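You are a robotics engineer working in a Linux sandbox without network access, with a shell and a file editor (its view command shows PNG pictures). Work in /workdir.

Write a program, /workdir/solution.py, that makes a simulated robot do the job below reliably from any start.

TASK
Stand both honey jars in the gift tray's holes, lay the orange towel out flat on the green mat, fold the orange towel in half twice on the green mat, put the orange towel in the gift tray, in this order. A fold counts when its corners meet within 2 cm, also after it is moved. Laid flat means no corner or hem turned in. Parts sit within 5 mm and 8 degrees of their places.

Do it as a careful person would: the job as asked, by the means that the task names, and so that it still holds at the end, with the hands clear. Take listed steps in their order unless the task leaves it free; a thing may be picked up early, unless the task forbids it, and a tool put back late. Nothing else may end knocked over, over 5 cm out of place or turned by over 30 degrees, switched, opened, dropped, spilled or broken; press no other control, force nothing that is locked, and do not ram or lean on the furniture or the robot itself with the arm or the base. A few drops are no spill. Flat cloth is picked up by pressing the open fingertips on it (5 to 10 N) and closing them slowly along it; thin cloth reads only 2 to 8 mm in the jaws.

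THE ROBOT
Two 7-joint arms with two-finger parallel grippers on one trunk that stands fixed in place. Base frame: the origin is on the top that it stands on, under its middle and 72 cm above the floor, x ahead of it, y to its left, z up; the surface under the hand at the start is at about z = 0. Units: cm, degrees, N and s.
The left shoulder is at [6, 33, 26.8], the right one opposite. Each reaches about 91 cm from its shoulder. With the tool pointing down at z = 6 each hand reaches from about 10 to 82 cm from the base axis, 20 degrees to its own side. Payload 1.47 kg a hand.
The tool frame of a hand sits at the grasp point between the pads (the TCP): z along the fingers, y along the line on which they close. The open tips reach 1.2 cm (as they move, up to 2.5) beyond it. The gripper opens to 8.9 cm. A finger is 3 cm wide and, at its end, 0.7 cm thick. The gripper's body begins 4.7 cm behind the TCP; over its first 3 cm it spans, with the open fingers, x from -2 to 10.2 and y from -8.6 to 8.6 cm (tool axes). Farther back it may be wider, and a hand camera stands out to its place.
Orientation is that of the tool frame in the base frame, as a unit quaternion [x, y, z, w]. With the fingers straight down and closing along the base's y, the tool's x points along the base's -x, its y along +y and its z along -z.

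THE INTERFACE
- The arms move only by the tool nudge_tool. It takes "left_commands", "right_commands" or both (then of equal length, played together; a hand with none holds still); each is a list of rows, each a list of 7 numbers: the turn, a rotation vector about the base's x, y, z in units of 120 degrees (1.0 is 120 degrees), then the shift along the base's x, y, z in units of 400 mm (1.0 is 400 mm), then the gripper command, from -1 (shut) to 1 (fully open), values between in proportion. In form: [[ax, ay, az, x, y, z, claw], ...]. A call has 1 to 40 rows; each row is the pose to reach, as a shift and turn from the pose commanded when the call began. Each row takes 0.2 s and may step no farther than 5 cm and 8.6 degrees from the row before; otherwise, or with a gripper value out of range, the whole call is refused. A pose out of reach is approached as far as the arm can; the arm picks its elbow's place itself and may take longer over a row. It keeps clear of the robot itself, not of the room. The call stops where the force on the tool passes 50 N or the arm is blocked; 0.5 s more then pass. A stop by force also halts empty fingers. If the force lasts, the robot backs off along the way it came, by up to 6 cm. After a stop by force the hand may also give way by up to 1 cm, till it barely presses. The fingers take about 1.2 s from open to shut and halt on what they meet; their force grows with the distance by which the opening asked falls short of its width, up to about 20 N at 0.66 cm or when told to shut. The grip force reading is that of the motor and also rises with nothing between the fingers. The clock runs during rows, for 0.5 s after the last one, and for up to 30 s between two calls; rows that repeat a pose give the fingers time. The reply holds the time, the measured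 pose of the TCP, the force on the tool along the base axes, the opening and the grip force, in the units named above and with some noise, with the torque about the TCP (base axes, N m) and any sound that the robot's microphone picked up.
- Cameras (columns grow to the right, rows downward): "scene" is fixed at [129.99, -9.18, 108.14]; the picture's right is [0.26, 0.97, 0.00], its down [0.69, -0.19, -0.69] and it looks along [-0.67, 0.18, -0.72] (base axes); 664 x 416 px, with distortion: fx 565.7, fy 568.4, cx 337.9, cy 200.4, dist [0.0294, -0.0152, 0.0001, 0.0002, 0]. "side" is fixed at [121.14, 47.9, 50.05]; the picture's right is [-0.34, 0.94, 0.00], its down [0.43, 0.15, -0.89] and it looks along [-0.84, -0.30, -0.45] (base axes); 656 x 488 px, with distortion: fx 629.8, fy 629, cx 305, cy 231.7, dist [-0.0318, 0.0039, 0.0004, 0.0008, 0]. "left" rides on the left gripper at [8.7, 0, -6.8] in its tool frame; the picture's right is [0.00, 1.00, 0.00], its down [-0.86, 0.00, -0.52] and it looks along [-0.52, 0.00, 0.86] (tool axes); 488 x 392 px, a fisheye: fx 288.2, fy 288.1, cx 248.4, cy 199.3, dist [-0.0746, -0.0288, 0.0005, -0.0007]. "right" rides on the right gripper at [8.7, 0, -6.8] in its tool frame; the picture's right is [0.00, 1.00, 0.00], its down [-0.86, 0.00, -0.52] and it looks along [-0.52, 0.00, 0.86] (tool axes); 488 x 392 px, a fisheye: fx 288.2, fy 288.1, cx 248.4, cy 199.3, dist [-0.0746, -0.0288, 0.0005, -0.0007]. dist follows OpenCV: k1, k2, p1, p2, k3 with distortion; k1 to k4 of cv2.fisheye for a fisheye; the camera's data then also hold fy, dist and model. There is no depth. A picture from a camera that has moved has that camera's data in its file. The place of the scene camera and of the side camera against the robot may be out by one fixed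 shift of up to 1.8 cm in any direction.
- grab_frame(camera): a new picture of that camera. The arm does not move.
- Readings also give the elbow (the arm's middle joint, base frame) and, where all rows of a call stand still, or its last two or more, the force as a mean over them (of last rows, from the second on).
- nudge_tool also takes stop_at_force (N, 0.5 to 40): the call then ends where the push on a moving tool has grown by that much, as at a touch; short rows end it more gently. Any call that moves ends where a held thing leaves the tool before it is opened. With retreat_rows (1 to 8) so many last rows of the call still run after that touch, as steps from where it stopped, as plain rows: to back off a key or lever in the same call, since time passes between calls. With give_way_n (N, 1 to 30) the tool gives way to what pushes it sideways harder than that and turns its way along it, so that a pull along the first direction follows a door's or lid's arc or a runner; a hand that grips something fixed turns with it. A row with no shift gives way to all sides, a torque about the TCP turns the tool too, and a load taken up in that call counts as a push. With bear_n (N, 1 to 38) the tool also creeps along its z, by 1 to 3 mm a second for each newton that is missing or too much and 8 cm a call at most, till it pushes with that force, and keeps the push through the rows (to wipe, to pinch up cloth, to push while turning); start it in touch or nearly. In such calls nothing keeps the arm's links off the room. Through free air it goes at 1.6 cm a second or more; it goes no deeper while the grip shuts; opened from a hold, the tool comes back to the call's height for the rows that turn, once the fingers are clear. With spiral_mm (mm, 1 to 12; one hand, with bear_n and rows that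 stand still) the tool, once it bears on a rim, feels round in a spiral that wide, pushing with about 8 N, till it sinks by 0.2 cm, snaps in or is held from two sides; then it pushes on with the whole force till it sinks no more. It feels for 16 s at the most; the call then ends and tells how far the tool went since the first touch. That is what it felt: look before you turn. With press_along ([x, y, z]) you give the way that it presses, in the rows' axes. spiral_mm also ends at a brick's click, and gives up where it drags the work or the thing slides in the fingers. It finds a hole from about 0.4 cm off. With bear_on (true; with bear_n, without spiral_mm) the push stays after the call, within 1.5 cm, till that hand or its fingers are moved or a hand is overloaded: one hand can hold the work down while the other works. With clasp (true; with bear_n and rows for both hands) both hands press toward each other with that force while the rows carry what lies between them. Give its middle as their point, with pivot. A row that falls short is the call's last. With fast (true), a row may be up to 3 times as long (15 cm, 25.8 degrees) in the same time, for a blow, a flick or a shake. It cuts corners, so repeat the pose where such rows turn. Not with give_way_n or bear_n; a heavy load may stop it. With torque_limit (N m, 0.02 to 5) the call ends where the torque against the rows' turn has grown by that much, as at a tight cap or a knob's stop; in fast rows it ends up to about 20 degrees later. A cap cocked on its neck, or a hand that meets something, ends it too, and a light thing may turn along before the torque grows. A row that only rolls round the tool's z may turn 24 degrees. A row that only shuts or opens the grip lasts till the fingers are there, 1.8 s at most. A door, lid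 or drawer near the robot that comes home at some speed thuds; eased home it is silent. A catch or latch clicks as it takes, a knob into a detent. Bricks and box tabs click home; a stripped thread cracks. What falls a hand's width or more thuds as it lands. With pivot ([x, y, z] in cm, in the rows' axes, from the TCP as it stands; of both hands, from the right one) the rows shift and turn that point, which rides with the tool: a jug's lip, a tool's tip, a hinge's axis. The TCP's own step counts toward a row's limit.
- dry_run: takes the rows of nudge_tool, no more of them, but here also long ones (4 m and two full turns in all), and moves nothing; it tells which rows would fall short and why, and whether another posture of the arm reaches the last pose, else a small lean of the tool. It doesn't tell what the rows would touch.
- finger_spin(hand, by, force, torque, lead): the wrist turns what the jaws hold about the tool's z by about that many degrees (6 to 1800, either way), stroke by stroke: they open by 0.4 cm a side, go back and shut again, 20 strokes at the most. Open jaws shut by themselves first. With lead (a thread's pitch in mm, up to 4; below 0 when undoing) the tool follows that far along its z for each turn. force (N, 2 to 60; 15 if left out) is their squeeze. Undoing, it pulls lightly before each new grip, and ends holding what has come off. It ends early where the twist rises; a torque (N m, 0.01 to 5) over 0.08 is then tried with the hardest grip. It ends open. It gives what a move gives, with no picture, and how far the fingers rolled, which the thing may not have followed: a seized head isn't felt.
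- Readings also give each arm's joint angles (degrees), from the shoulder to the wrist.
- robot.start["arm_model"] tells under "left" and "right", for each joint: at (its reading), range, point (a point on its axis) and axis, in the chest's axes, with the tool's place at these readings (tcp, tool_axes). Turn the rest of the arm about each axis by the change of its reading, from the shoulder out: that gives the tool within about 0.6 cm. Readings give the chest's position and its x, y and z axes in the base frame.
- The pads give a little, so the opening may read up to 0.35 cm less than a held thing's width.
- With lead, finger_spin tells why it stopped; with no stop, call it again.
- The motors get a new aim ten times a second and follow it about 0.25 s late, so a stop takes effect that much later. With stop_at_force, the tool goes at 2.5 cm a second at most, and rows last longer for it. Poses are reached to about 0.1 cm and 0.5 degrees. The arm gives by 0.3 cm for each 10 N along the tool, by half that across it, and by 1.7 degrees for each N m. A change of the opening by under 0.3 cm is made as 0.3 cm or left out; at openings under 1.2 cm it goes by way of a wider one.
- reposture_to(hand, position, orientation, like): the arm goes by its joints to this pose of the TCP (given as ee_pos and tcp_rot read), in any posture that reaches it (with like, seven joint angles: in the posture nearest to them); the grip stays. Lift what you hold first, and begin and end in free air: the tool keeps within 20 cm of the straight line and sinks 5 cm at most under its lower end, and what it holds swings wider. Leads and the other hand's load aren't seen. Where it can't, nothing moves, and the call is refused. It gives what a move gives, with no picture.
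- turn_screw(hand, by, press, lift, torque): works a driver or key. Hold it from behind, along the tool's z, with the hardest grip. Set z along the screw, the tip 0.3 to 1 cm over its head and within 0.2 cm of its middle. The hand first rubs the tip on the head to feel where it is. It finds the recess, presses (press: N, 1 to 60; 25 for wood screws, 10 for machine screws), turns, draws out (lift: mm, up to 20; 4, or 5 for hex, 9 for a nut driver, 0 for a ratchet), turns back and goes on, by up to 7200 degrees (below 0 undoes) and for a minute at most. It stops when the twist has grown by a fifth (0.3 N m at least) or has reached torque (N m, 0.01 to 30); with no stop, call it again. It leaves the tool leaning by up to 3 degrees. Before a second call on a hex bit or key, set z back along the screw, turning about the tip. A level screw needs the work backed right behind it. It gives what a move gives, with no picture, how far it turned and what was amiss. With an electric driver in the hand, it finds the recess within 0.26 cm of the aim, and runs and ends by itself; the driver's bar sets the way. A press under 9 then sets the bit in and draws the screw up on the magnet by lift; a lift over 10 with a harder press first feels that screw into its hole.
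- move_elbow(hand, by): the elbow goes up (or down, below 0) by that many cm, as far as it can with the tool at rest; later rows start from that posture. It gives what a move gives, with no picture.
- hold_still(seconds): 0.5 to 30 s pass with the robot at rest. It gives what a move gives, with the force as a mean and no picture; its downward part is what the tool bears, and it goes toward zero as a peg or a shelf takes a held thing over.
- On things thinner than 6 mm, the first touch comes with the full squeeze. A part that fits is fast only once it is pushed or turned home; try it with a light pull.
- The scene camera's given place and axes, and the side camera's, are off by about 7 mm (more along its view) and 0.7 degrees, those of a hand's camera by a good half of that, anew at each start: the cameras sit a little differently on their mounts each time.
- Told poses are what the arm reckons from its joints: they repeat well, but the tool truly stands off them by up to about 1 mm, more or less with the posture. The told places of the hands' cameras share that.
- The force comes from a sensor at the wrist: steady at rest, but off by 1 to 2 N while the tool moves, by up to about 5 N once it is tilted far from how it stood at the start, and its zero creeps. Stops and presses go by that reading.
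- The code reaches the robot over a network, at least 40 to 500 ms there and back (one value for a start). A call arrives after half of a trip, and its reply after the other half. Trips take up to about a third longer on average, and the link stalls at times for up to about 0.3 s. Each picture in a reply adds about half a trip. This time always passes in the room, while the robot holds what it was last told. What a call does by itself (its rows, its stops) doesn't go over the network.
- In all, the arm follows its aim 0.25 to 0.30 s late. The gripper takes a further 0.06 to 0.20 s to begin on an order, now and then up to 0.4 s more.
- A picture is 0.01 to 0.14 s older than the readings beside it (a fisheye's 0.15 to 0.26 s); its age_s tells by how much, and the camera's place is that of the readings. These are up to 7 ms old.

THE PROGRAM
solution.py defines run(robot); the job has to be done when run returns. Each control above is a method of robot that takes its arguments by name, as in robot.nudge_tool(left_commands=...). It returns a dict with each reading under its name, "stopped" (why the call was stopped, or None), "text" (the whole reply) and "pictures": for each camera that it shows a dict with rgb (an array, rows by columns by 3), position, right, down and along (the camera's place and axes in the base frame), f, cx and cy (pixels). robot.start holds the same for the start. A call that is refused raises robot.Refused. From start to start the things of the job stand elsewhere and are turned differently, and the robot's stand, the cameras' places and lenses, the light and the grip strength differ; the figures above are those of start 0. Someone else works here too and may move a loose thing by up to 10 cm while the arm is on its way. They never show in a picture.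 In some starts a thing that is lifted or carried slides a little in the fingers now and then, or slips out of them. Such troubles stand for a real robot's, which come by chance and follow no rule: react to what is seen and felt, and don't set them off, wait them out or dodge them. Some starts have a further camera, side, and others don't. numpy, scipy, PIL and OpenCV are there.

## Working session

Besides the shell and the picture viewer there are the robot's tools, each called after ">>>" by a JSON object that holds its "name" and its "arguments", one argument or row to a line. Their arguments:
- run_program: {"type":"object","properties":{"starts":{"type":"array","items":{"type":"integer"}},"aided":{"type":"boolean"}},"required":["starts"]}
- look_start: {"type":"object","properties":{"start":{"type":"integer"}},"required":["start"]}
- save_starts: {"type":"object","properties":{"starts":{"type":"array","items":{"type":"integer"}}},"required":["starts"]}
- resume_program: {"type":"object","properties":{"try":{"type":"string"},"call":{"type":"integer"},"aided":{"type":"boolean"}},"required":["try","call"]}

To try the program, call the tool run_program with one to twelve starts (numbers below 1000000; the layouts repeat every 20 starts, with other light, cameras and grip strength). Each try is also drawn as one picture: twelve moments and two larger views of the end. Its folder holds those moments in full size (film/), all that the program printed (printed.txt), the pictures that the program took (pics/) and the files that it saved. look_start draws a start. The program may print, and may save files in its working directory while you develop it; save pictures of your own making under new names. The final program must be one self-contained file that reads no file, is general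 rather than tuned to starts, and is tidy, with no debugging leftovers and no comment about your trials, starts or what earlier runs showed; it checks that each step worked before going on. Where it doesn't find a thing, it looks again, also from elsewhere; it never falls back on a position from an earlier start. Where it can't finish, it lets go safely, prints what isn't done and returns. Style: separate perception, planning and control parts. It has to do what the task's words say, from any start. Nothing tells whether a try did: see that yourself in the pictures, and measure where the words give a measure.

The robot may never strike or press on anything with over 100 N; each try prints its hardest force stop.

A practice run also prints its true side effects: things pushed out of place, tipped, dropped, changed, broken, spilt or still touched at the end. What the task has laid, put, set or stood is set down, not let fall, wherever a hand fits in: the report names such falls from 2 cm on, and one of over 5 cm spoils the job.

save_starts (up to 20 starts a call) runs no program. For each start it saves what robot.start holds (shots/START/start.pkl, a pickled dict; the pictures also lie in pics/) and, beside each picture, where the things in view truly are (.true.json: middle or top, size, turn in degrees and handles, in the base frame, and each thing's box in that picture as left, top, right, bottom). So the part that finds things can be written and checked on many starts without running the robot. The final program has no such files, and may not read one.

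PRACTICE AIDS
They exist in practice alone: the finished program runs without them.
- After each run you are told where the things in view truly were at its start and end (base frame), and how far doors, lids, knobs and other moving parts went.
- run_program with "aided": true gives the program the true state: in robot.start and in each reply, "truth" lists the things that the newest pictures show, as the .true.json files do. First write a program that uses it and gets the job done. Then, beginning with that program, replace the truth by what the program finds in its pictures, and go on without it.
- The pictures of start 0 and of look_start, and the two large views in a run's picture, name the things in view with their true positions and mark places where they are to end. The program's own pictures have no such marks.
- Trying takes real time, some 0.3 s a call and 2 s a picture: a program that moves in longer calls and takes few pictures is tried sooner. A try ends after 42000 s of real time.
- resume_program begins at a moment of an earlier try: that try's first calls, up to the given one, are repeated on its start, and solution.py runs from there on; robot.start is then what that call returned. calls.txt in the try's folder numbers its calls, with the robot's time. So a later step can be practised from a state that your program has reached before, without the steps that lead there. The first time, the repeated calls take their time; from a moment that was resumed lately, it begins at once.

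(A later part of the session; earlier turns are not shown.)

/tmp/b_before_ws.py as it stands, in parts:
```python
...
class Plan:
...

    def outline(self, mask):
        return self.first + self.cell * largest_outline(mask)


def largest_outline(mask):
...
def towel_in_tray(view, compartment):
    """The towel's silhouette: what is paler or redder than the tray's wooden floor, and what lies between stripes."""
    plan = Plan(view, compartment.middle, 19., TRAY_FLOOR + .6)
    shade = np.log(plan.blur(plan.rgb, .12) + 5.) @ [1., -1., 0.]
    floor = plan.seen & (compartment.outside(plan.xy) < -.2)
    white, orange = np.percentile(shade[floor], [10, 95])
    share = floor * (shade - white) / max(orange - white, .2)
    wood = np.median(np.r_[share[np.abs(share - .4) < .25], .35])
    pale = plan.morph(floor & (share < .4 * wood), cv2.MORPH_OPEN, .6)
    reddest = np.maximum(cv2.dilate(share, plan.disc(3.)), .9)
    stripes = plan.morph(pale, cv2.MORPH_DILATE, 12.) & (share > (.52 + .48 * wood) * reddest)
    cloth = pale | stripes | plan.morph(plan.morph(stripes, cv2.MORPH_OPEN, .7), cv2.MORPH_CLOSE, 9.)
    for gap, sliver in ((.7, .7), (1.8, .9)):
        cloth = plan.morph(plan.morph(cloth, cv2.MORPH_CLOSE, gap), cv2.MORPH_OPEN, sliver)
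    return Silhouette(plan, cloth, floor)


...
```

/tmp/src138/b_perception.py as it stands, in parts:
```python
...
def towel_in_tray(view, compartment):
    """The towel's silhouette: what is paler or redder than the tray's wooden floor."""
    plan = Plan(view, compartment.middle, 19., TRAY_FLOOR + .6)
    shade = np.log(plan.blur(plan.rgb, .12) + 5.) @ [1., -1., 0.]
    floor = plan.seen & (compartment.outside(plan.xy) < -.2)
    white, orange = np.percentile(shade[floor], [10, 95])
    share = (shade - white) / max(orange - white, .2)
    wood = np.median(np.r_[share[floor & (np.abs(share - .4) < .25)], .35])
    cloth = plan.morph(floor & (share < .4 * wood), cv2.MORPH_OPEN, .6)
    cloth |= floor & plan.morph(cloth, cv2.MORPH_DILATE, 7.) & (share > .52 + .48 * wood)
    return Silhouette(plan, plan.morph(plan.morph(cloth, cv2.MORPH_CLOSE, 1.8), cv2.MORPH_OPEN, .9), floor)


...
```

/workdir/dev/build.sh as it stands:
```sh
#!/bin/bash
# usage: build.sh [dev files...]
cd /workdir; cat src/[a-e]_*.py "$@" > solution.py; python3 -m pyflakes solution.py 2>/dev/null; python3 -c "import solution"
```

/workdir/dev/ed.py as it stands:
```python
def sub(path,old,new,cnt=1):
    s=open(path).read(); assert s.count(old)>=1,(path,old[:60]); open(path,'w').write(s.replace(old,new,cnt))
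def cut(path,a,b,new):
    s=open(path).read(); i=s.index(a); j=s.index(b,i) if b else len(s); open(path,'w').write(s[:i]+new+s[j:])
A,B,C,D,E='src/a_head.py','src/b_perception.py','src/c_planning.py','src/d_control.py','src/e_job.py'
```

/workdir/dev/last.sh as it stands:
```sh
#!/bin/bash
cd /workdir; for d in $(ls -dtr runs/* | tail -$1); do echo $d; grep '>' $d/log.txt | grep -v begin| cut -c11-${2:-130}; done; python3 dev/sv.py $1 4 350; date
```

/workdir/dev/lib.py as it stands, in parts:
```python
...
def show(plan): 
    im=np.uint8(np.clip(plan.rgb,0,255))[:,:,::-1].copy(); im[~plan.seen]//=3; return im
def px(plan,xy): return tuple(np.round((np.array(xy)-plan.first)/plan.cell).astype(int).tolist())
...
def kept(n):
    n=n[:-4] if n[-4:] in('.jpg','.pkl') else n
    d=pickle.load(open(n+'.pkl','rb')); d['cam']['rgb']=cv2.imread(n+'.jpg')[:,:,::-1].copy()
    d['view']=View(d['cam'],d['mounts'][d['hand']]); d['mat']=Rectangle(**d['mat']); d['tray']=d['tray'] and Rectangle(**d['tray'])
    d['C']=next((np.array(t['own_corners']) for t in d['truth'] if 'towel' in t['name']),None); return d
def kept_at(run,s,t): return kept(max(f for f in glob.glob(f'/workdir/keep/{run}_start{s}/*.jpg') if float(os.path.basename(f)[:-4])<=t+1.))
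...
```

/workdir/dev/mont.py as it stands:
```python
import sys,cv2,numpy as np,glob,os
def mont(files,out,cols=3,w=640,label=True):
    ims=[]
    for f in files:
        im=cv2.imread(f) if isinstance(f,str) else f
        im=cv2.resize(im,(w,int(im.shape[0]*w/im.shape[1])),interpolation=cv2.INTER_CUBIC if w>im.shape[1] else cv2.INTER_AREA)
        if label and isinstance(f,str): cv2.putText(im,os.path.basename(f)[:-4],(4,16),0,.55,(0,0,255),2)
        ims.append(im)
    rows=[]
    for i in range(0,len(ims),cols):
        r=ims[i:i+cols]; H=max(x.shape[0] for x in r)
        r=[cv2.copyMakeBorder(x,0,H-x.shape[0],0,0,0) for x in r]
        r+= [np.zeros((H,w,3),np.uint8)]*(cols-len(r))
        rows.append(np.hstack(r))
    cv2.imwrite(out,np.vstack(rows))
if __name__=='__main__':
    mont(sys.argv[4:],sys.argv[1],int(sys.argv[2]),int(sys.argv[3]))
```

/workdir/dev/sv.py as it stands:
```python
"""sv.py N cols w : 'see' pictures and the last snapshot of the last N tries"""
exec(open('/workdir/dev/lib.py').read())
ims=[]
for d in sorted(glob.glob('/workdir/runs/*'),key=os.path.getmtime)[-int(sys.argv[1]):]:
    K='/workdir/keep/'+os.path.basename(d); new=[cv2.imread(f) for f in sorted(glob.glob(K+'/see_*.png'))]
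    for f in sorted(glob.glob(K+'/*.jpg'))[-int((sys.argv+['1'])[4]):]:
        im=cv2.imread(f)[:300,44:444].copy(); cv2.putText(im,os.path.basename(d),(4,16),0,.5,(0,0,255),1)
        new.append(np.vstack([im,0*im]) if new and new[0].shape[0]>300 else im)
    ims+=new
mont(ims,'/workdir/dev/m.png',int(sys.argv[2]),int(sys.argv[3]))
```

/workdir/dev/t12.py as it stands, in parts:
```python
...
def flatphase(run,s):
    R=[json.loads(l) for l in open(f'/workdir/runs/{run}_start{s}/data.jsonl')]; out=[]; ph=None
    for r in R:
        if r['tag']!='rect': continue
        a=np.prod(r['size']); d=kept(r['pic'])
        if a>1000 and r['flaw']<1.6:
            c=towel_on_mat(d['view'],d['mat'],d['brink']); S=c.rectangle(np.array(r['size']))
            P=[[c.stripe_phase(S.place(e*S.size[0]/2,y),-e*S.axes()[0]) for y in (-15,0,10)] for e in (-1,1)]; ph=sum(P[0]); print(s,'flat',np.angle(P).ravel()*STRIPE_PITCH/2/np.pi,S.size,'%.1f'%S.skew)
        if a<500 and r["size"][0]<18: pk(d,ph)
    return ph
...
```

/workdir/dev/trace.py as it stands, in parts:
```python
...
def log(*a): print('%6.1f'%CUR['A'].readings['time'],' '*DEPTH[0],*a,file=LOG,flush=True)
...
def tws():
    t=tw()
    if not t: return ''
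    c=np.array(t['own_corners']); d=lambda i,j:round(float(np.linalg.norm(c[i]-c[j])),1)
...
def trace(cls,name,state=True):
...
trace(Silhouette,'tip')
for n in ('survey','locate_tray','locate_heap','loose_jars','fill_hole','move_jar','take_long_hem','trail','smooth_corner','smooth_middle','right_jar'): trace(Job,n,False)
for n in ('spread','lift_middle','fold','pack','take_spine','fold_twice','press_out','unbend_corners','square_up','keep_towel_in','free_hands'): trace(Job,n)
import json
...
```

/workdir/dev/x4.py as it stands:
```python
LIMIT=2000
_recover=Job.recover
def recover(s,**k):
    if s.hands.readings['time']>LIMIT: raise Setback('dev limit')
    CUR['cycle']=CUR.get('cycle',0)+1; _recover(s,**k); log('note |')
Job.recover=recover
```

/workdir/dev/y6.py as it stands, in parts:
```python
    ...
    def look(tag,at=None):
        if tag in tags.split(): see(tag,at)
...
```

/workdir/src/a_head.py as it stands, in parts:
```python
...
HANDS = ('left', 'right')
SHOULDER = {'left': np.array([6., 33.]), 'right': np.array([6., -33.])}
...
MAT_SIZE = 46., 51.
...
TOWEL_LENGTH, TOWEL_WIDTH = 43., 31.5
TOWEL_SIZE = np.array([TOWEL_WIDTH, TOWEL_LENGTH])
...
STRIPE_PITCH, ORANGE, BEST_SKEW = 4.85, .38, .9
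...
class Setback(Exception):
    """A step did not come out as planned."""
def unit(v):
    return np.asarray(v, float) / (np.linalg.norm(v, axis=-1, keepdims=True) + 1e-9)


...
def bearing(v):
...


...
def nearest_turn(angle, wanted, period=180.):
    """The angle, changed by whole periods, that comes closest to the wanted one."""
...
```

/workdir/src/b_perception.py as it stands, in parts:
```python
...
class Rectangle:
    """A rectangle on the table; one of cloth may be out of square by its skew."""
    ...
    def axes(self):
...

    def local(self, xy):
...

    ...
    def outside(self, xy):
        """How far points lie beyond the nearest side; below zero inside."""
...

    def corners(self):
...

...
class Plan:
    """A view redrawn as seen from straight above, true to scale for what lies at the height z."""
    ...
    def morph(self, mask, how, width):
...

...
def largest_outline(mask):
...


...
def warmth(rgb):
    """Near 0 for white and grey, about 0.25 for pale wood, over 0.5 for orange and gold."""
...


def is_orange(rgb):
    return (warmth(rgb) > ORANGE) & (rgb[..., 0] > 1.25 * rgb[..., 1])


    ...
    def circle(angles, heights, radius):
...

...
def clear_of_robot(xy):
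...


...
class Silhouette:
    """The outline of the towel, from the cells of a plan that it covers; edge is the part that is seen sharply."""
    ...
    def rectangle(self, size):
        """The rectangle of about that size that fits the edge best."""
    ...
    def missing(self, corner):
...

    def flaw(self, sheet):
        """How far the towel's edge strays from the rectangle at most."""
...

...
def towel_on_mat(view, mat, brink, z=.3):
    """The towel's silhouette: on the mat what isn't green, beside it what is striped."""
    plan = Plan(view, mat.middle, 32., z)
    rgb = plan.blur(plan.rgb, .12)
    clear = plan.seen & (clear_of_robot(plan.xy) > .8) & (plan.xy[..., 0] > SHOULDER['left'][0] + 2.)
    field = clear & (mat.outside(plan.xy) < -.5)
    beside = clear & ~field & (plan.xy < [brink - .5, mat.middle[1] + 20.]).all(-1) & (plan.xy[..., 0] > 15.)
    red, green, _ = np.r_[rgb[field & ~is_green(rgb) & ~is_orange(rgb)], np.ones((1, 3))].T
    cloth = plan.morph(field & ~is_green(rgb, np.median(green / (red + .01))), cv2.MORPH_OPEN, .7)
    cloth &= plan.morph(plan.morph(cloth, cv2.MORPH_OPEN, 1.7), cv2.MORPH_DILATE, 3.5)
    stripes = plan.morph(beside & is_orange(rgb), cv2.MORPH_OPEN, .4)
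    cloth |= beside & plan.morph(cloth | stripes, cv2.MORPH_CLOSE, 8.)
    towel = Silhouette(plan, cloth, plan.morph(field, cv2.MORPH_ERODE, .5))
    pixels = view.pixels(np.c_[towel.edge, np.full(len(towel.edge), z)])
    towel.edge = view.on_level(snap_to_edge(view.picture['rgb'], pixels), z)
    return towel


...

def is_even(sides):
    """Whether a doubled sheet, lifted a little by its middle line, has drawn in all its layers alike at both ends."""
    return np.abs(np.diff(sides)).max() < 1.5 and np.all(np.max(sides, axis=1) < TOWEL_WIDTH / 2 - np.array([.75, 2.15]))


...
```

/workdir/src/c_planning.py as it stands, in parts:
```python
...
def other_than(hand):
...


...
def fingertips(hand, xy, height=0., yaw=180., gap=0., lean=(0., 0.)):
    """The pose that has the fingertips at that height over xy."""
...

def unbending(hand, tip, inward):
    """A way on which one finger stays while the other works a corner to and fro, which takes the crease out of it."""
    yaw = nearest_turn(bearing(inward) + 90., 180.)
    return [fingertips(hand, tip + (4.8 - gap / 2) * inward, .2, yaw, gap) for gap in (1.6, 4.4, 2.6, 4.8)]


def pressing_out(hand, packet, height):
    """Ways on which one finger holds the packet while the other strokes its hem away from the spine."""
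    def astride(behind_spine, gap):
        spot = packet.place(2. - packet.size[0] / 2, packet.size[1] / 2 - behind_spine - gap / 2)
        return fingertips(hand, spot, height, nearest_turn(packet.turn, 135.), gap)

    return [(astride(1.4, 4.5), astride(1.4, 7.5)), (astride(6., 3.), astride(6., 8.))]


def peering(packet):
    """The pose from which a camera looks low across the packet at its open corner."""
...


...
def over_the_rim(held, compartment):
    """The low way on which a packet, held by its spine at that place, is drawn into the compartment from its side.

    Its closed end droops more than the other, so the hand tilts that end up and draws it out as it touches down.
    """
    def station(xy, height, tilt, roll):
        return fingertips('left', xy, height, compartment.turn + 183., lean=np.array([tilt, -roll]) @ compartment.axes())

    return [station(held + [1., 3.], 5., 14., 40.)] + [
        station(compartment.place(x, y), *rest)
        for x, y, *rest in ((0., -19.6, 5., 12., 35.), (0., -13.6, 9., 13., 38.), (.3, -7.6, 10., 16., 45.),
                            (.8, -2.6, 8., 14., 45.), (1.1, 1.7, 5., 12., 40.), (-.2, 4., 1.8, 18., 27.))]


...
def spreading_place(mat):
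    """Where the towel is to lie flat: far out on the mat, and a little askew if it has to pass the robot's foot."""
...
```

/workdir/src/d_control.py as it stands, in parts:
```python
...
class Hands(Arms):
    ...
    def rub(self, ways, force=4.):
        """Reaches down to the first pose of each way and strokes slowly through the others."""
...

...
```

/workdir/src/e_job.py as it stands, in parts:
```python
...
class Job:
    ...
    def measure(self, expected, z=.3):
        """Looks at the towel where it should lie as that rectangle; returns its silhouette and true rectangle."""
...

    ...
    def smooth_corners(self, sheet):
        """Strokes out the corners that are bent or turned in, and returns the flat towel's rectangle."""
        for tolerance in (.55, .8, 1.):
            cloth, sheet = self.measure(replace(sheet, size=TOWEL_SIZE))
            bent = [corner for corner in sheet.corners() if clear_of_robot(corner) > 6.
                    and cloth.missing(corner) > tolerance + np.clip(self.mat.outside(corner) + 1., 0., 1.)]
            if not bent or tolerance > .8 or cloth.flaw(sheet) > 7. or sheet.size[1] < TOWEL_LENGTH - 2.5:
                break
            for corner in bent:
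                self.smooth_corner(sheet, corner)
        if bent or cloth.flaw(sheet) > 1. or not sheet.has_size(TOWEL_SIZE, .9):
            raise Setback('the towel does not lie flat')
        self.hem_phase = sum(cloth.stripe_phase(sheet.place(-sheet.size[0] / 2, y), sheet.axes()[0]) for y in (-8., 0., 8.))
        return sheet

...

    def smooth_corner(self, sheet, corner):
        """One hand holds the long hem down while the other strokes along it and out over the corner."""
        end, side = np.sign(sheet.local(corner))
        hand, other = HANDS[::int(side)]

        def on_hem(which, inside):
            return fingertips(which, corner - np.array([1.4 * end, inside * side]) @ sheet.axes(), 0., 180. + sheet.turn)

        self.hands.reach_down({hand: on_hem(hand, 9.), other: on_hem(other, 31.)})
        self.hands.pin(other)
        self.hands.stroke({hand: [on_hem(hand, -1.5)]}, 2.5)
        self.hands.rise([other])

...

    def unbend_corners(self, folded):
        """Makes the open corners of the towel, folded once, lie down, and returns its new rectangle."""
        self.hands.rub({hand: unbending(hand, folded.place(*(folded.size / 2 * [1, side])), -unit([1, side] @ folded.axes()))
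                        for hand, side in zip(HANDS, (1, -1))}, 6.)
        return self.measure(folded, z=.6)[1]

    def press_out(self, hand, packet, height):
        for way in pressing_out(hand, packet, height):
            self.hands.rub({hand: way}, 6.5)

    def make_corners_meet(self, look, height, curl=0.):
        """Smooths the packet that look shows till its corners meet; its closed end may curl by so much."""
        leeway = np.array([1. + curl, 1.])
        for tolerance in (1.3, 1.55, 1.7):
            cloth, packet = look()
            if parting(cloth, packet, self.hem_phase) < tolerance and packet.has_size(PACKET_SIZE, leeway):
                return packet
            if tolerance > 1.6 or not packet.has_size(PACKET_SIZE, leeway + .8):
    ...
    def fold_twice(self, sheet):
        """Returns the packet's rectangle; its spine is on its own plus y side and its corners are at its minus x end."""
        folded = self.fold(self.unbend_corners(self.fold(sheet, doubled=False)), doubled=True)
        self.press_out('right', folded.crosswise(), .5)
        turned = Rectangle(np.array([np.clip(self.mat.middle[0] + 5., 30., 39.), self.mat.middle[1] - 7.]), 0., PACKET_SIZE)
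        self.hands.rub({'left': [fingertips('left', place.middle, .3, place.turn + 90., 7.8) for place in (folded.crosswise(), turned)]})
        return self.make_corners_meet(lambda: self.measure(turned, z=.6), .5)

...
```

```bash
cd /workdir && cp /tmp/b_before_ws.py src/b_perception.py; cat > /tmp/e.py <<'E'
exec(open('dev/ed.py').read())
sub(B,"""    for gap, sliver in ((.7, .7), (1.8, .9)):
        cloth = plan.morph(plan.morph(cloth, cv2.MORPH_CLOSE, gap), cv2.MORPH_OPEN, sliver)
    return Silhouette(plan, cloth, floor)""","""    return Silhouette(plan, plan.morph(plan.morph(cloth, cv2.MORPH_CLOSE, 1.8), cv2.MORPH_OPEN, .9), floor)""")
sub(B,"""
    def outline(self, mask):
        return self.first + self.cell * largest_outline(mask)
""",'')
sub(C,"compartment.turn + 183.","compartment.turn + 182.")
sub(C,"(1.1, 1.7, 5., 12., 40.), (-.2, 4., 1.8, 18., 27.)","(1.1, 2., 5., 12., 40.), (-.2, 4.4, 1.8, 18., 27.)")
E
python3 /tmp/e.py; python3 dev/tt.py 114 117 138 139 | tr '|' '\n' | awk '{p=substr($2,2);d=substr($4,2); if(p>=1.4||d>=1.8) printf "%s |",$0}'; dev/build.sh dev/trace.py dev/y6.py
```

```text
140:690 P1.8 xy1.5 D1.5  | 143:616 P1.5 xy1.2 D1.7  | 144:632 P1.5 xy0.5 D0.7  | 146:1171 P1.9 xy1.6 D1.8  | 158:635 P4.6 xy0.7 D0.7  | 158:660 P7.0 xy0.3 D1.3  | 158:684 P4.1 xy0.3 D1.2  | 165:704 P1.5 xy1.5 D1.5  | 167:643 P1.9 xy0.5 D0.9  | 167:666 P1.9 xy0.6 D0.9  | 167:688 P1.9 xy0.8 D1.0  | 172:917 P1.6 xy1.9 D2.2  | 175:1849 P1.4 xy1.6 D2.0  | 175:1874 P1.3 xy1.7 D2.0  | 177:597 P0.7 xy0.9 D1.9  | 179:1109 P2.5 xy1.1 D1.8  | 179:1133 P2.9 xy0.8 D1.7  | 179:1157 P1.2 xy0.7 D1.8  | 179:1990 P1.8 xy1.2 D1.3  | 194:657 P1.5 xy1.1 D1.3  | 197:627 P2.2 xy1.1 D1.4  | 197:653 P1.9 xy0.6 D1.2  | 205:597 P1.6 xy1.5 D1.5  | 207:810 P1.0 xy1.5 D2.6  | 209:722 P2.7 xy2.8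 D2.8  | 209:747 P2.3 xy2.6 D2.6  | 209:772 P2.2 xy2.4 D2.4  | 209:2189 P3.7 xy1.4 D2.1  | 213:578 P2.9 xy0.9 D1.0  | 213:600 P2.5 xy0.8 D0.9  | 213:622 P1.8 xy0.7 D0.8  |
```

>>> {"name": "resume_program", "arguments": {
  "try": "139_start207",
  "call": 256,
  "aided": true
}}

```text
start 207: the program ran to its end; ended at 836 s after 26 calls; force stops 0; side effects: none; picture: runs/140_start207/film.png
truly, at the start (base frame, cm): little honey jar middle [20.7, 20.6, 3.8], turned 114.0 degrees; little honey jar middle [23.7, 31.7, 3.8], turned 69.0 degrees; orange towel middle [29.5, -17.0, 2.1], its own corners [[18.7, -26.2, 0.6], [20.3, -17.8, 0.1], [41.4, -11.7, 0.7], [25.2, -21.2, 5.6]], 20% lying open; green mat top [20.0, 15.5, 0.0], turned 90.0 degrees; gift tray top [27.5, 53.0, 0.5], turned 90.0 degrees; gift tray middle [24.0, 53.0, 1.8], turned 90.0 degrees
truly, at the end (base frame, cm): little honey jar middle [9.9, 60.1, 4.3], turned -125.0 degrees; little honey jar middle [9.8, 46.0, 4.3], turned 133.0 degrees; orange towel middle [27.9, 5.1, 0.4], its own corners [[18.8, -3.4, 0.2], [19.0, -3.6, 0.3], [18.4, -3.2, 0.9], [18.5, -2.8, 0.1]], 27% lying open; green mat top [20.0, 15.5, 0.0], turned 90.0 degrees; gift tray top [27.5, 53.0, 0.5], turned 90.0 degrees; feed hole cork middle [16.5, -1.0, -30.0], turned 90.0 degrees; hive board middle [8.5, 7.0, -30.9], turned 90.0 degrees; hive feeder middle [17.0, 28.2, -26.3], turned 90.0 degrees; crown board middle [17.9, -20.5, -29.8], turned 90.0 degrees
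```

```bash
cd /workdir && dev/last.sh 1 170 2>/dev/null; python3 - <<'E'
exec(open('/workdir/dev/lib.py').read())
fs=sorted(glob.glob(sorted(glob.glob('/workdir/keep/140*'))[-1]+'/*.jpg')); mont([cv2.imread(f) for f in fs[1::2]],'/workdir/dev/m.png',3,440)
E
```

```text
runs/140_start207
 height 1.88 spread 2.1 at [20.1 -0.6] [[0.3,-0.7,0.2],[0.5,-0.9,0.2],[-0.1,0.1,2.0],[0.0,0.0,0.1]] w 8.88 8.88
pinned spread 1.0 at [18.3 -3. ] [[0.3,-0.6,0.4],[0.5,-0.8,0.5],[-0.1,-0.3,1.0],[0.0,0.0,0.1]] w 0.00 8.88
dwelt spread 2.0 at [18.3 -2.9] [[0.3,-0.7,0.2],[0.5,-0.9,0.2],[-0.1,0.0,1.9],[0.0,0.0,0.1]] w 0.00 8.88
 height 1.78 spread 2.0 at [18.3 -2.9] [[0.3,-0.7,0.2],[0.5,-0.9,0.2],[-0.1,0.0,1.9],[0.0,0.0,0.1]] w 8.88 8.88
unb 4.8 (2.1, 4.4, 3.4, 4.8) spread 1.0 at [18.5 -2.8] [[0.3,-0.6,0.2],[0.5,-0.8,0.3],[-0.1,-0.4,0.9],[0.0,0.0,0.1]] w 4.77 8.88
 height 0.91 spread 1.0 at [18.5 -2.8] [[0.3,-0.6,0.2],[0.5,-0.8,0.3],[-0.1,-0.4,0.9],[0.0,0.0,0.1]] w 8.88 8.88
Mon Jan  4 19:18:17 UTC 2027
```

View /workdir/dev/m.png

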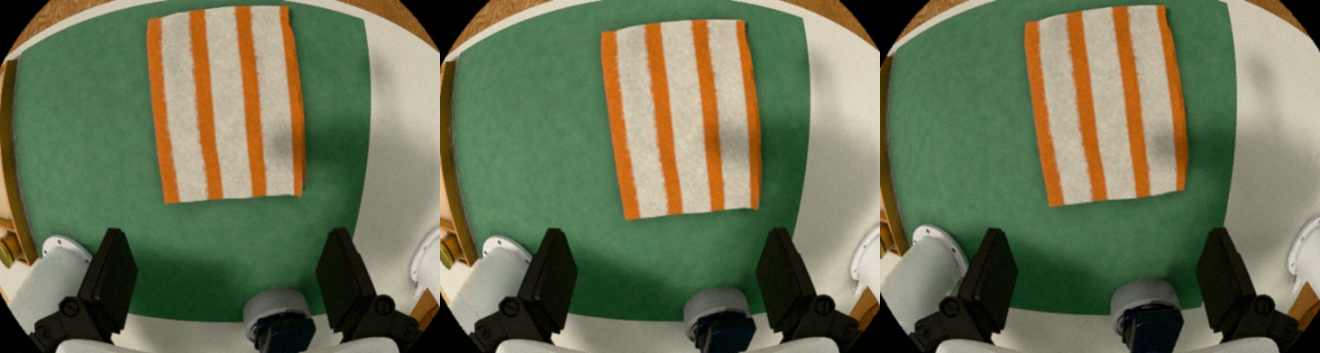

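```bash
cd /workdir && cat > /tmp/e.py <<'E'
exec(open('dev/ed.py').read())
sub(B,"""    return Silhouette(plan, plan.morph(plan.morph(cloth, cv2.MORPH_CLOSE, 1.8), cv2.MORPH_OPEN, .9), floor)""","""    for gap, sliver in ((.7, .7), (1.8, .9)):
        cloth = plan.morph(plan.morph(cloth, cv2.MORPH_CLOSE, gap), cv2.MORPH_OPEN, sliver)
    return Silhouette(plan, cloth, floor)""")
cut(C,"def unbending(","def pressing_out",'''def unbending(hand, sheet, corner, depth=4.8):
    """A way on which one finger stays while the other works a corner to and fro, which takes the crease out of it."""
    inward = -unit(np.sign(sheet.local(corner)) @ sheet.axes())
    yaw = nearest_turn(bearing(inward) + 90., 180.)
    return [fingertips(hand, corner + (depth - gap / 2) * inward, .3, yaw, gap) for gap in depth - np.array([2.7, .4, 1.5, 0.])]


''')
cut(E,"    def unbend_corners(","    def press_out",'''    def unbend_corners(self, folded):
        """Makes the open corners of the towel, folded once, lie down, and returns its new rectangle."""
        self.hands.rub({hand: unbending(hand, folded, corner) for hand, corner in zip(HANDS, folded.corners()[[2, 1]])}, 6.)
        return self.measure(folded, z=.6)[1]

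    def lay_corner_down(self, packet):
        """Makes the packet's top corner lie on the others. Seen from above it could stand up unnoticed."""
        for tolerance, depth in ((1.15, 4.8), (1.35, 6.4), (1.5, 4.), (1.7, None)):
            packet = self.measure(packet, z=.6)[1]
            view = self.look('left', peering(packet))
            if corner_height(view, towel_on_mat(view, self.mat, self.brink, 0.), packet) < tolerance:
                return
            if depth:
                self.hands.rub({'left': unbending('left', packet, packet.corners()[0], depth)}, 6.)
        raise Setback('a corner of the towel stands up')

''')
sub(E,"""        return self.make_corners_meet(lambda""","""        self.lay_corner_down(turned)
        return self.make_corners_meet(lambda""")
cut(E,"        for tolerance in (.55, .8, 1.):","        if bent or cloth.flaw",'''        for count, tolerance in enumerate((.55, .7, .8, 1.)):
            cloth, sheet = self.measure(replace(sheet, size=TOWEL_SIZE))
            bent = [corner for corner in sheet.corners() if clear_of_robot(corner) > 6.
                    and cloth.missing(corner) > tolerance + np.clip(self.mat.outside(corner) + 1., 0., 1.)]
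            if not bent or count == 3 or cloth.flaw(sheet) > 7. or sheet.size[1] < TOWEL_LENGTH - 2.5:
                break
            for corner in bent:
                if count and cloth.missing(corner) < 1.9:
                    hand = HANDS[int(sheet.local(corner)[1] < 0)]
                    self.hands.rub({hand: unbending(hand, sheet, corner, 5.8 - count)}, 6.)
                else:
                    self.smooth_corner(sheet, corner)
''')
sub('dev/trace.py',"'unbend_corners','square_up'","'unbend_corners','lay_corner_down','square_up'")
open('dev/trace.py','a').write('''
_ch=corner_height
def corner_height(*a): r=_ch(*a); log('height','%.2f'%r,tws()); return r
_ub=unbending
def unbending(*a): log('unbending',a[2],*a[3:]); return _ub(*a)
''')
E
python3 /tmp/e.py; dev/build.sh dev/trace.py dev/x4.py; python3 dev/pe.py 117 138 139 | grep " M " | awk '{print $1,$2,"D"$5,"dx"$7,"fl"$(NF-7),$(NF-4),$(NF-3)}' | tr '\n' '|'
```

```text
160 547 D1.2 dx0.7 fl0.4 1.22 0.17|162 1966 D1.3 dx0.5 fl0.2 0.64 0.72|165 635 D2.1 dx1.2 fl0.8 1.51 1.06|167 573 D0.9 dx0.2 fl0.3 0.56 1.04|168 562 D1.3 dx0.9 fl0.7 1.09 0.34|169 1138 D1.2 dx0.6 fl0.5 1.11 0.37|172 842 D2.7 dx1.8 fl1.2 1.55 0.21|173 1472 D2.6 dx1.7 fl1.0 1.79 2.07|173 1495 D2.7 dx1.7 fl1.0 1.79 2.16|173 1946 D1.7 dx1.0 fl0.4 0.82 1.10|175 1781 D1.5 dx1.0 fl0.6 0.51 0.80|176 713 D1.5 dx0.9 fl0.4 1.32 0.63|177 536 D1.7 dx0.3 fl0.4 0.57 0.99|179 1047 D1.9 dx0.2 fl0.4 1.42 0.16|179 1927 D1.2 dx1.1 fl0.7 0.62 0.26|181 716 D2.3 dx1.1 fl0.5 2.04 1.73|181 741 D2.3 dx1.1 fl0.6 1.91 2.01|181 765 D2.3 dx1.1 fl0.6 1.86 1.99|183 1152 D2.7 dx1.9 fl1.0 1.66 -0.26|183 1178 D2.4 dx1.8 fl0.9 1.32 -0.04|183 1203 D2.1 dx1.5 fl0.9 1.05 0.34|184 974 D2.3 dx1.9 fl1.2 1.36 0.32|184 997 D2.1 dx1.7 fl1.0 1.17 0.67|184 1021 D1.9 dx1.5 fl0.9 1.12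 0.71|186 547 D1.3 dx0.6 fl0.5 1.20 0.44|186 572 D1.3 dx0.7 fl0.5 1.15 0.57|190 695 D2.1 dx1.1 fl0.5 1.40 0.22|190 718 D1.5 dx0.8 fl0.5 1.13 0.45|194 537 D1.6 dx1.3 fl0.9 1.18 0.44|194 564 D2.0 dx0.7 fl0.6 1.85 0.02|194 590 D1.3 dx0.6 fl0.5 1.22 0.45|196 563 D1.0 dx0.6 fl0.2 0.72 0.91|197 537 D1.3 dx0.6 fl0.5 1.23 0.38|197 561 D1.2 dx0.6 fl0.4 1.15 0.51|198 598 D1.4 dx0.4 fl0.3 0.64 1.29|198 623 D1.3 dx0.4 fl0.3 0.60 1.37|200 578 D1.2 dx0.3 fl0.3 0.62 0.87|201 549 D1.5 dx1.0 fl0.3 1.04 0.21|202 859 D1.5 dx0.7 fl0.7 0.79 1.07|202 885 D1.5 dx0.7 fl0.5 0.83 1.16|205 527 D1.1 dx0.8 fl0.5 0.82 0.55|207 745 D2.1 dx0.5 fl0.4 0.42 0.93|209 605 D2.2 dx1.5 fl0.7 1.76 0.07|209 632 D2.0 dx1.3 fl0.7 1.65 0.36|209 657 D1.5 dx1.1 fl0.6 1.27 0.59|209 2097 D1.9 dx0.4 fl0.3 1.46 0.44|209 2123 D2.0 dx0.5 fl0.3 1.36 0.55|211 788 D1.6 dx1.1 fl0.4 1.31 0.36|211 813 D1.3 dx0.9 fl0.6 1.10 0.51|213 498 D1.4 dx1.0 fl0.5 1.29 -0.09|213 520 D1.3 dx1.0 fl0.6 1.17 0.16|213 2003 D3.4 dx2.9 fl1.5 1.60 -0.01|213 2025 D3.3 dx2.8 fl1.2 1.50 0.28|213 2047 D3.3 dx2.7 fl1.1 1.42 0.33|214 517 D1.1 dx0.3 fl0.3 0.75 1.33|214 542 D1.0 dx0.2 fl0.3 0.70 1.30|217 600 D1.1 dx0.7 fl0.3 0.53 0.91|219 496 D1.1 dx0.8 fl0.3 0.53 1.11|
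```

```bash
cd /workdir && cat > dev/ms.py <<'E'
"""ms.py RUN start.. : measured missing (nr, fr, fl, nl) against the true corner offset"""
exec(open('/workdir/dev/lib.py').read())
for s in sys.argv[2:]:
    for r in map(json.loads,open(f'/workdir/runs/{sys.argv[1]}_start{s}/data.jsonl')):
        if r['tag']=='rect' and np.prod(r['size'])>1000 and r['open']>.93:
            R=Rectangle(np.array(r['R'][:2]),r['R'][2],np.array(r['R'][3:5]),r['R'][5]); C=np.array(r['C'])
            o=[np.linalg.norm(C[:,:2]-c,axis=1).argmin() for c in R.corners()]
            print(s,int(r['t']),'f%.1f'%r['flaw'],*['%.1f/%.1f^%.1f'%(m,np.linalg.norm(C[i,:2]-c),C[i,2]) for m,i,c in zip(r['miss'],o,R.corners())])
E
python3 dev/ms.py 139 216 217
```

```text
216 485 f3.1 0.8/0.8^0.9 0.3/1.2^1.8 1.9/0.9^0.1 3.5/6.6^0.1
216 507 f3.1 0.6/0.8^0.8 0.4/1.1^1.8 0.8/0.8^0.1 3.6/6.6^0.1
216 908 f1.3 0.9/2.0^2.0 0.1/0.5^0.9 2.8/2.5^0.9 0.5/0.9^1.0
216 931 f0.8 1.1/2.2^2.1 0.1/0.5^0.9 2.7/0.7^0.1 0.4/0.9^1.1
216 954 f0.8 1.1/2.2^2.1 0.1/0.5^0.9 2.7/0.5^0.1 0.5/0.9^1.0
216 1550 f0.6 0.4/1.1^1.5 0.7/0.6^0.1 2.3/1.4^0.1 0.7/0.8^0.1
216 1572 f0.5 0.6/1.2^1.5 0.4/0.5^0.1 2.1/0.7^0.1 0.6/0.7^0.1
216 1594 f0.5 0.6/1.2^1.5 0.4/0.6^0.1 2.1/0.4^0.1 0.6/0.7^0.1
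216 1757 f1.2 1.4/1.6^0.1 0.3/0.3^1.0 2.2/1.2^0.4 0.6/0.7^0.1
216 1779 f1.4 1.5/1.7^0.1 0.2/0.2^1.0 1.9/0.5^0.6 0.5/0.6^0.1
216 1802 f1.3 1.5/1.7^0.1 0.2/0.2^1.0 1.9/0.4^0.6 0.5/0.6^0.1
217 335 f0.6 0.4/1.2^1.3 0.4/0.4^0.1 2.4/1.1^0.1 0.7/1.8^0.1
217 358 f0.6 0.5/1.3^1.3 0.5/0.6^0.1 2.1/0.8^0.1 0.7/1.7^0.1
217 384 f0.6 0.6/1.2^1.2 0.5/0.7^0.1 1.9/0.5^0.1 0.7/1.7^0.1
217 401 f0.5 0.2/1.0^1.2 0.7/0.6^0.1 1.6/0.3^0.1 0.6/1.0^0.1
217 420 f0.5 0.3/1.0^1.2 0.7/0.5^0.1 1.5/0.3^0.1 0.5/0.9^0.1
```

```bash
cd /workdir && cat > dev/fc.py <<'E'
exec(open('/workdir/dev/lib.py').read())
ims=[]
for run,s in ((117,167),(117,176),(117,177),(138,196),(138,197),(139,207),(139,216),(139,217)):
    last=-99;n=0
    for r in map(json.loads,open(f'/workdir/runs/{run}_start{s}/data.jsonl')):
        if r['tag']=='rect' and np.prod(r['size'])>1000 and r['open']>.93:
            n=n+1 if r['t']-last<70 else 0; last=r['t']
            if n>1: continue
            d=kept(r['pic']); cl=towel_on_mat(d['view'],d['mat'],d['brink']); R=cl.rectangle(TOWEL_SIZE); c=R.corners()[2]; C=np.array(r['C']); t=C[np.linalg.norm(C[:,:2]-c,axis=1).argmin()]
            p=Plan(d['view'],c-2,6.,.3,.07); im=show(p)
            for q in cl.outline[::3]: cv2.circle(im,px(p,q),0,(255,0,0),-1)
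            cv2.circle(im,px(p,t[:2]),2,(0,0,255),-1); cv2.putText(im,'%d:%d %.1f/%.1f'%(s,r['t'],cl.missing(c),np.linalg.norm(t[:2]-c)),(2,165),0,.5,(0,0,0),1); ims.append(im)
mont(ims,'/workdir/dev/m.png',8,172)
E
python3 dev/fc.py
```

```text
(no output)
```

View /workdir/dev/m.png

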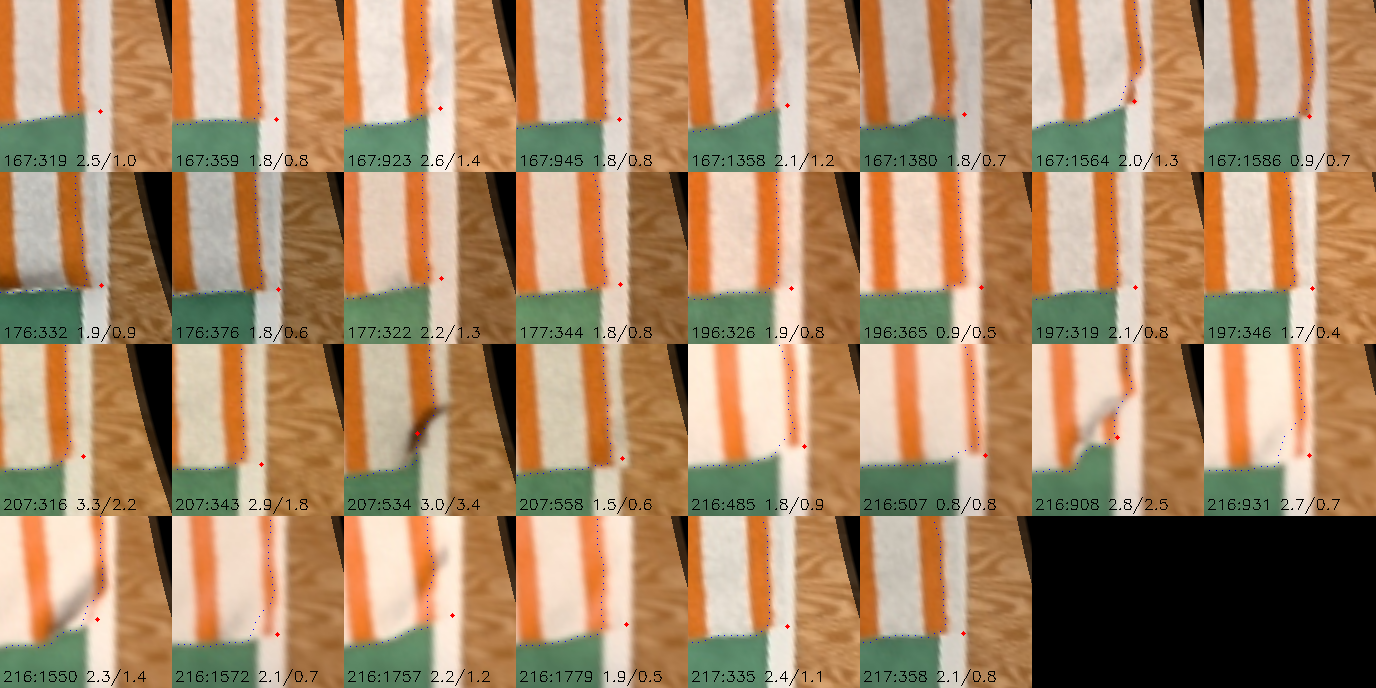

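```bash
cd /workdir && cat > /tmp/e.py <<'E'
exec(open('dev/ed.py').read())
sub(B,"stripes = plan.morph(beside & is_orange(rgb), cv2.MORPH_OPEN, .4)","stripes = plan.morph(beside & is_orange(rgb, .7 * ORANGE), cv2.MORPH_OPEN, .4)")
sub(B,"""def is_orange(rgb):
    return (warmth(rgb) > ORANGE)""","""def is_orange(rgb, least=ORANGE):
    return (warmth(rgb) > least)""")
cut(E,"        for count, tolerance in enumerate((.55","        if bent or cloth.flaw",'''        for count, tolerance in enumerate((.55, .7, .8, 1.)):
            cloth, sheet = self.measure(replace(sheet, size=TOWEL_SIZE))
            bent = bent_corners(cloth, sheet, self.mat, tolerance)
            if not bent or count == 3 or cloth.flaw(sheet) > 7. or sheet.size[1] < TOWEL_LENGTH - 2.5:
                break
            for corner in bent:
                hand = HANDS[int(sheet.local(corner)[1] < 0)]
                if count and cloth.missing(corner) < 1.7 and np.linalg.norm(corner - SHOULDER[hand]) > 16.:
                    self.hands.rub({hand: unbending(hand, sheet, corner, 5.6 - .8 * count)}, 6.)
                else:
                    self.stroke_out(hand, sheet, corner)
''')
sub(E,"""    def smooth_corner(self, sheet, corner):""","""    def stroke_out(self, hand, sheet, corner):""")
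sub(E,"""        end, side = np.sign(sheet.local(corner))
        hand, other = HANDS[::int(side)]
""","""        (end, side), other = np.sign(sheet.local(corner)), other_than(hand)
""")
sub(B,"def is_even(",'''def bent_corners(cloth, sheet, mat, tolerance):
    """The sheet's corners that the towel doesn't reach. Beside the mat its white margin doesn't show."""
    return [corner for corner in sheet.corners() if clear_of_robot(corner) > 4.5
            and cloth.missing(corner) > tolerance * np.interp(mat.outside(corner), [-1., .3], [1., 2.5])]


def is_even(''')
sub('dev/trace.py',"'smooth_corner'","'stroke_out'")
E
python3 /tmp/e.py; sed -i "s/smooth_corner/stroke_out/" dev/s.py; grep -n "stroke_out" dev/s.py | cut -c1-200; python3 - <<'E'
exec(open('/workdir/dev/lib.py').read())
for s,t in ((216,931),(216,1572),(216,1779),(216,908),(217,358),(207,558)):
    d=kept_at(139,s,t); cl=towel_on_mat(d['view'],d['mat'],d['brink']); R=cl.rectangle(TOWEL_SIZE); print(s,t,[round(cl.missing(c),1) for c in R.corners()],clear_of_robot(R.corners()))
for mat in ((20,15.5),(30,15.5),(35,15.5)):
    S=spreading_place(Rectangle(np.array(mat,float),0.,np.array(MAT_SIZE)))
    for c in S.corners()[[0,3]]:
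        h=HANDS[int(S.local(c)[1]<0)]; print(mat,h,c,round(np.linalg.norm(c-SHOULDER[h])),[p[3:6] for p in unbending(h,S,c)])
E
```

```text
32:        if k in('trail','stroke_out','keep_towel_in'): out.append({'trail':'tr','smooth_corner':'iron','keep_towel_in':'keep'}[k])
216 931 [np.float64(1.1), np.float64(0.1), np.float64(2.1), np.float64(0.4)] [ 5.38 35.81 32.68  2.29]
216 1572 [np.float64(0.6), np.float64(0.4), np.float64(1.6), np.float64(0.6)] [ 5.11 35.71 32.35  2.48]
216 1779 [np.float64(1.6), np.float64(0.2), np.float64(1.8), np.float64(0.5)] [ 4.72 35.28 32.19  2.14]
216 908 [np.float64(0.9), np.float64(0.1), np.float64(2.6), np.float64(0.5)] [ 5.28 35.73 32.58  2.38]
217 358 [np.float64(0.5), np.float64(0.5), np.float64(2.0), np.float64(0.7)] [ 5.05 35.41 33.04  2.6 ]
207 558 [np.float64(0.1), np.float64(0.1), np.float64(1.3), np.float64(0.7)] [ 5.28 35.88 33.17  2.71]
(20, 15.5) right [ 9.19 -5.55] 28 [array([130.  ,  -3.86,   4.6 ]), array([130.  ,  -5.79,   6.89]), array([130.  ,  -5.79,   6.89]), array([130.  ,  -5.79,   6.89])]
(20, 15.5) left [12.93 37.29] 8 [array([220.  , -35.59,  -5.4 ]), array([220.  , -34.78,  -9.29]), array([220.  , -35.23,  -7.39]), array([220.  , -34.58, -10.01])]
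(30, 15.5) right [17.8 -7. ] 29 [array([135.,   0.,   0.]), array([135.,   0.,   0.]), array([135.,   0.,   0.]), array([135.,   0.,   0.])]
(30, 15.5) left [17.8 36. ] 12 [array([225.  , -14.85, -14.85]), array([225.  , -14.85, -14.85]), array([225.  , -14.85, -14.85]), array([225.  , -14.85, -14.85])]
(35, 15.5) right [22.8 -7. ] 31 [array([135.,   0.,   0.]), array([135.,   0.,   0.]), array([135.,   0.,   0.]), array([135.,   0.,   0.])]
(35, 15.5) left [22.8 36. ] 17 [array([225.  ,  -6.36,  -6.36]), array([225.  ,  -6.36,  -6.36]), array([225.  ,  -6.36,  -6.36]), array([225.  ,  -6.36,  -6.36])]
```

```bash
cd /workdir && cat > /tmp/e.py <<'E'
exec(open('dev/ed.py').read())
sub(B,"clear_of_robot(corner) > 4.5","clear_of_robot(corner) > 6.")
sub(E," and np.linalg.norm(corner - SHOULDER[hand]) > 16.:",":")
sub('dev/s.py',"""if k in('trail','stroke_out','keep_towel_in'): out.append({'trail':'tr','smooth_corner':'iron',""","""if k in('trail','stroke_out','keep_towel_in','unbending'): out.append({'unbending':'unb','trail':'tr','stroke_out':'iron',""")
E
python3 /tmp/e.py; sed -i 's/^LIMIT=.*/LIMIT=1300/' dev/x4.py; dev/build.sh dev/trace.py dev/x4.py; cp -r src /tmp/src141
```

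```text
(no output)
```

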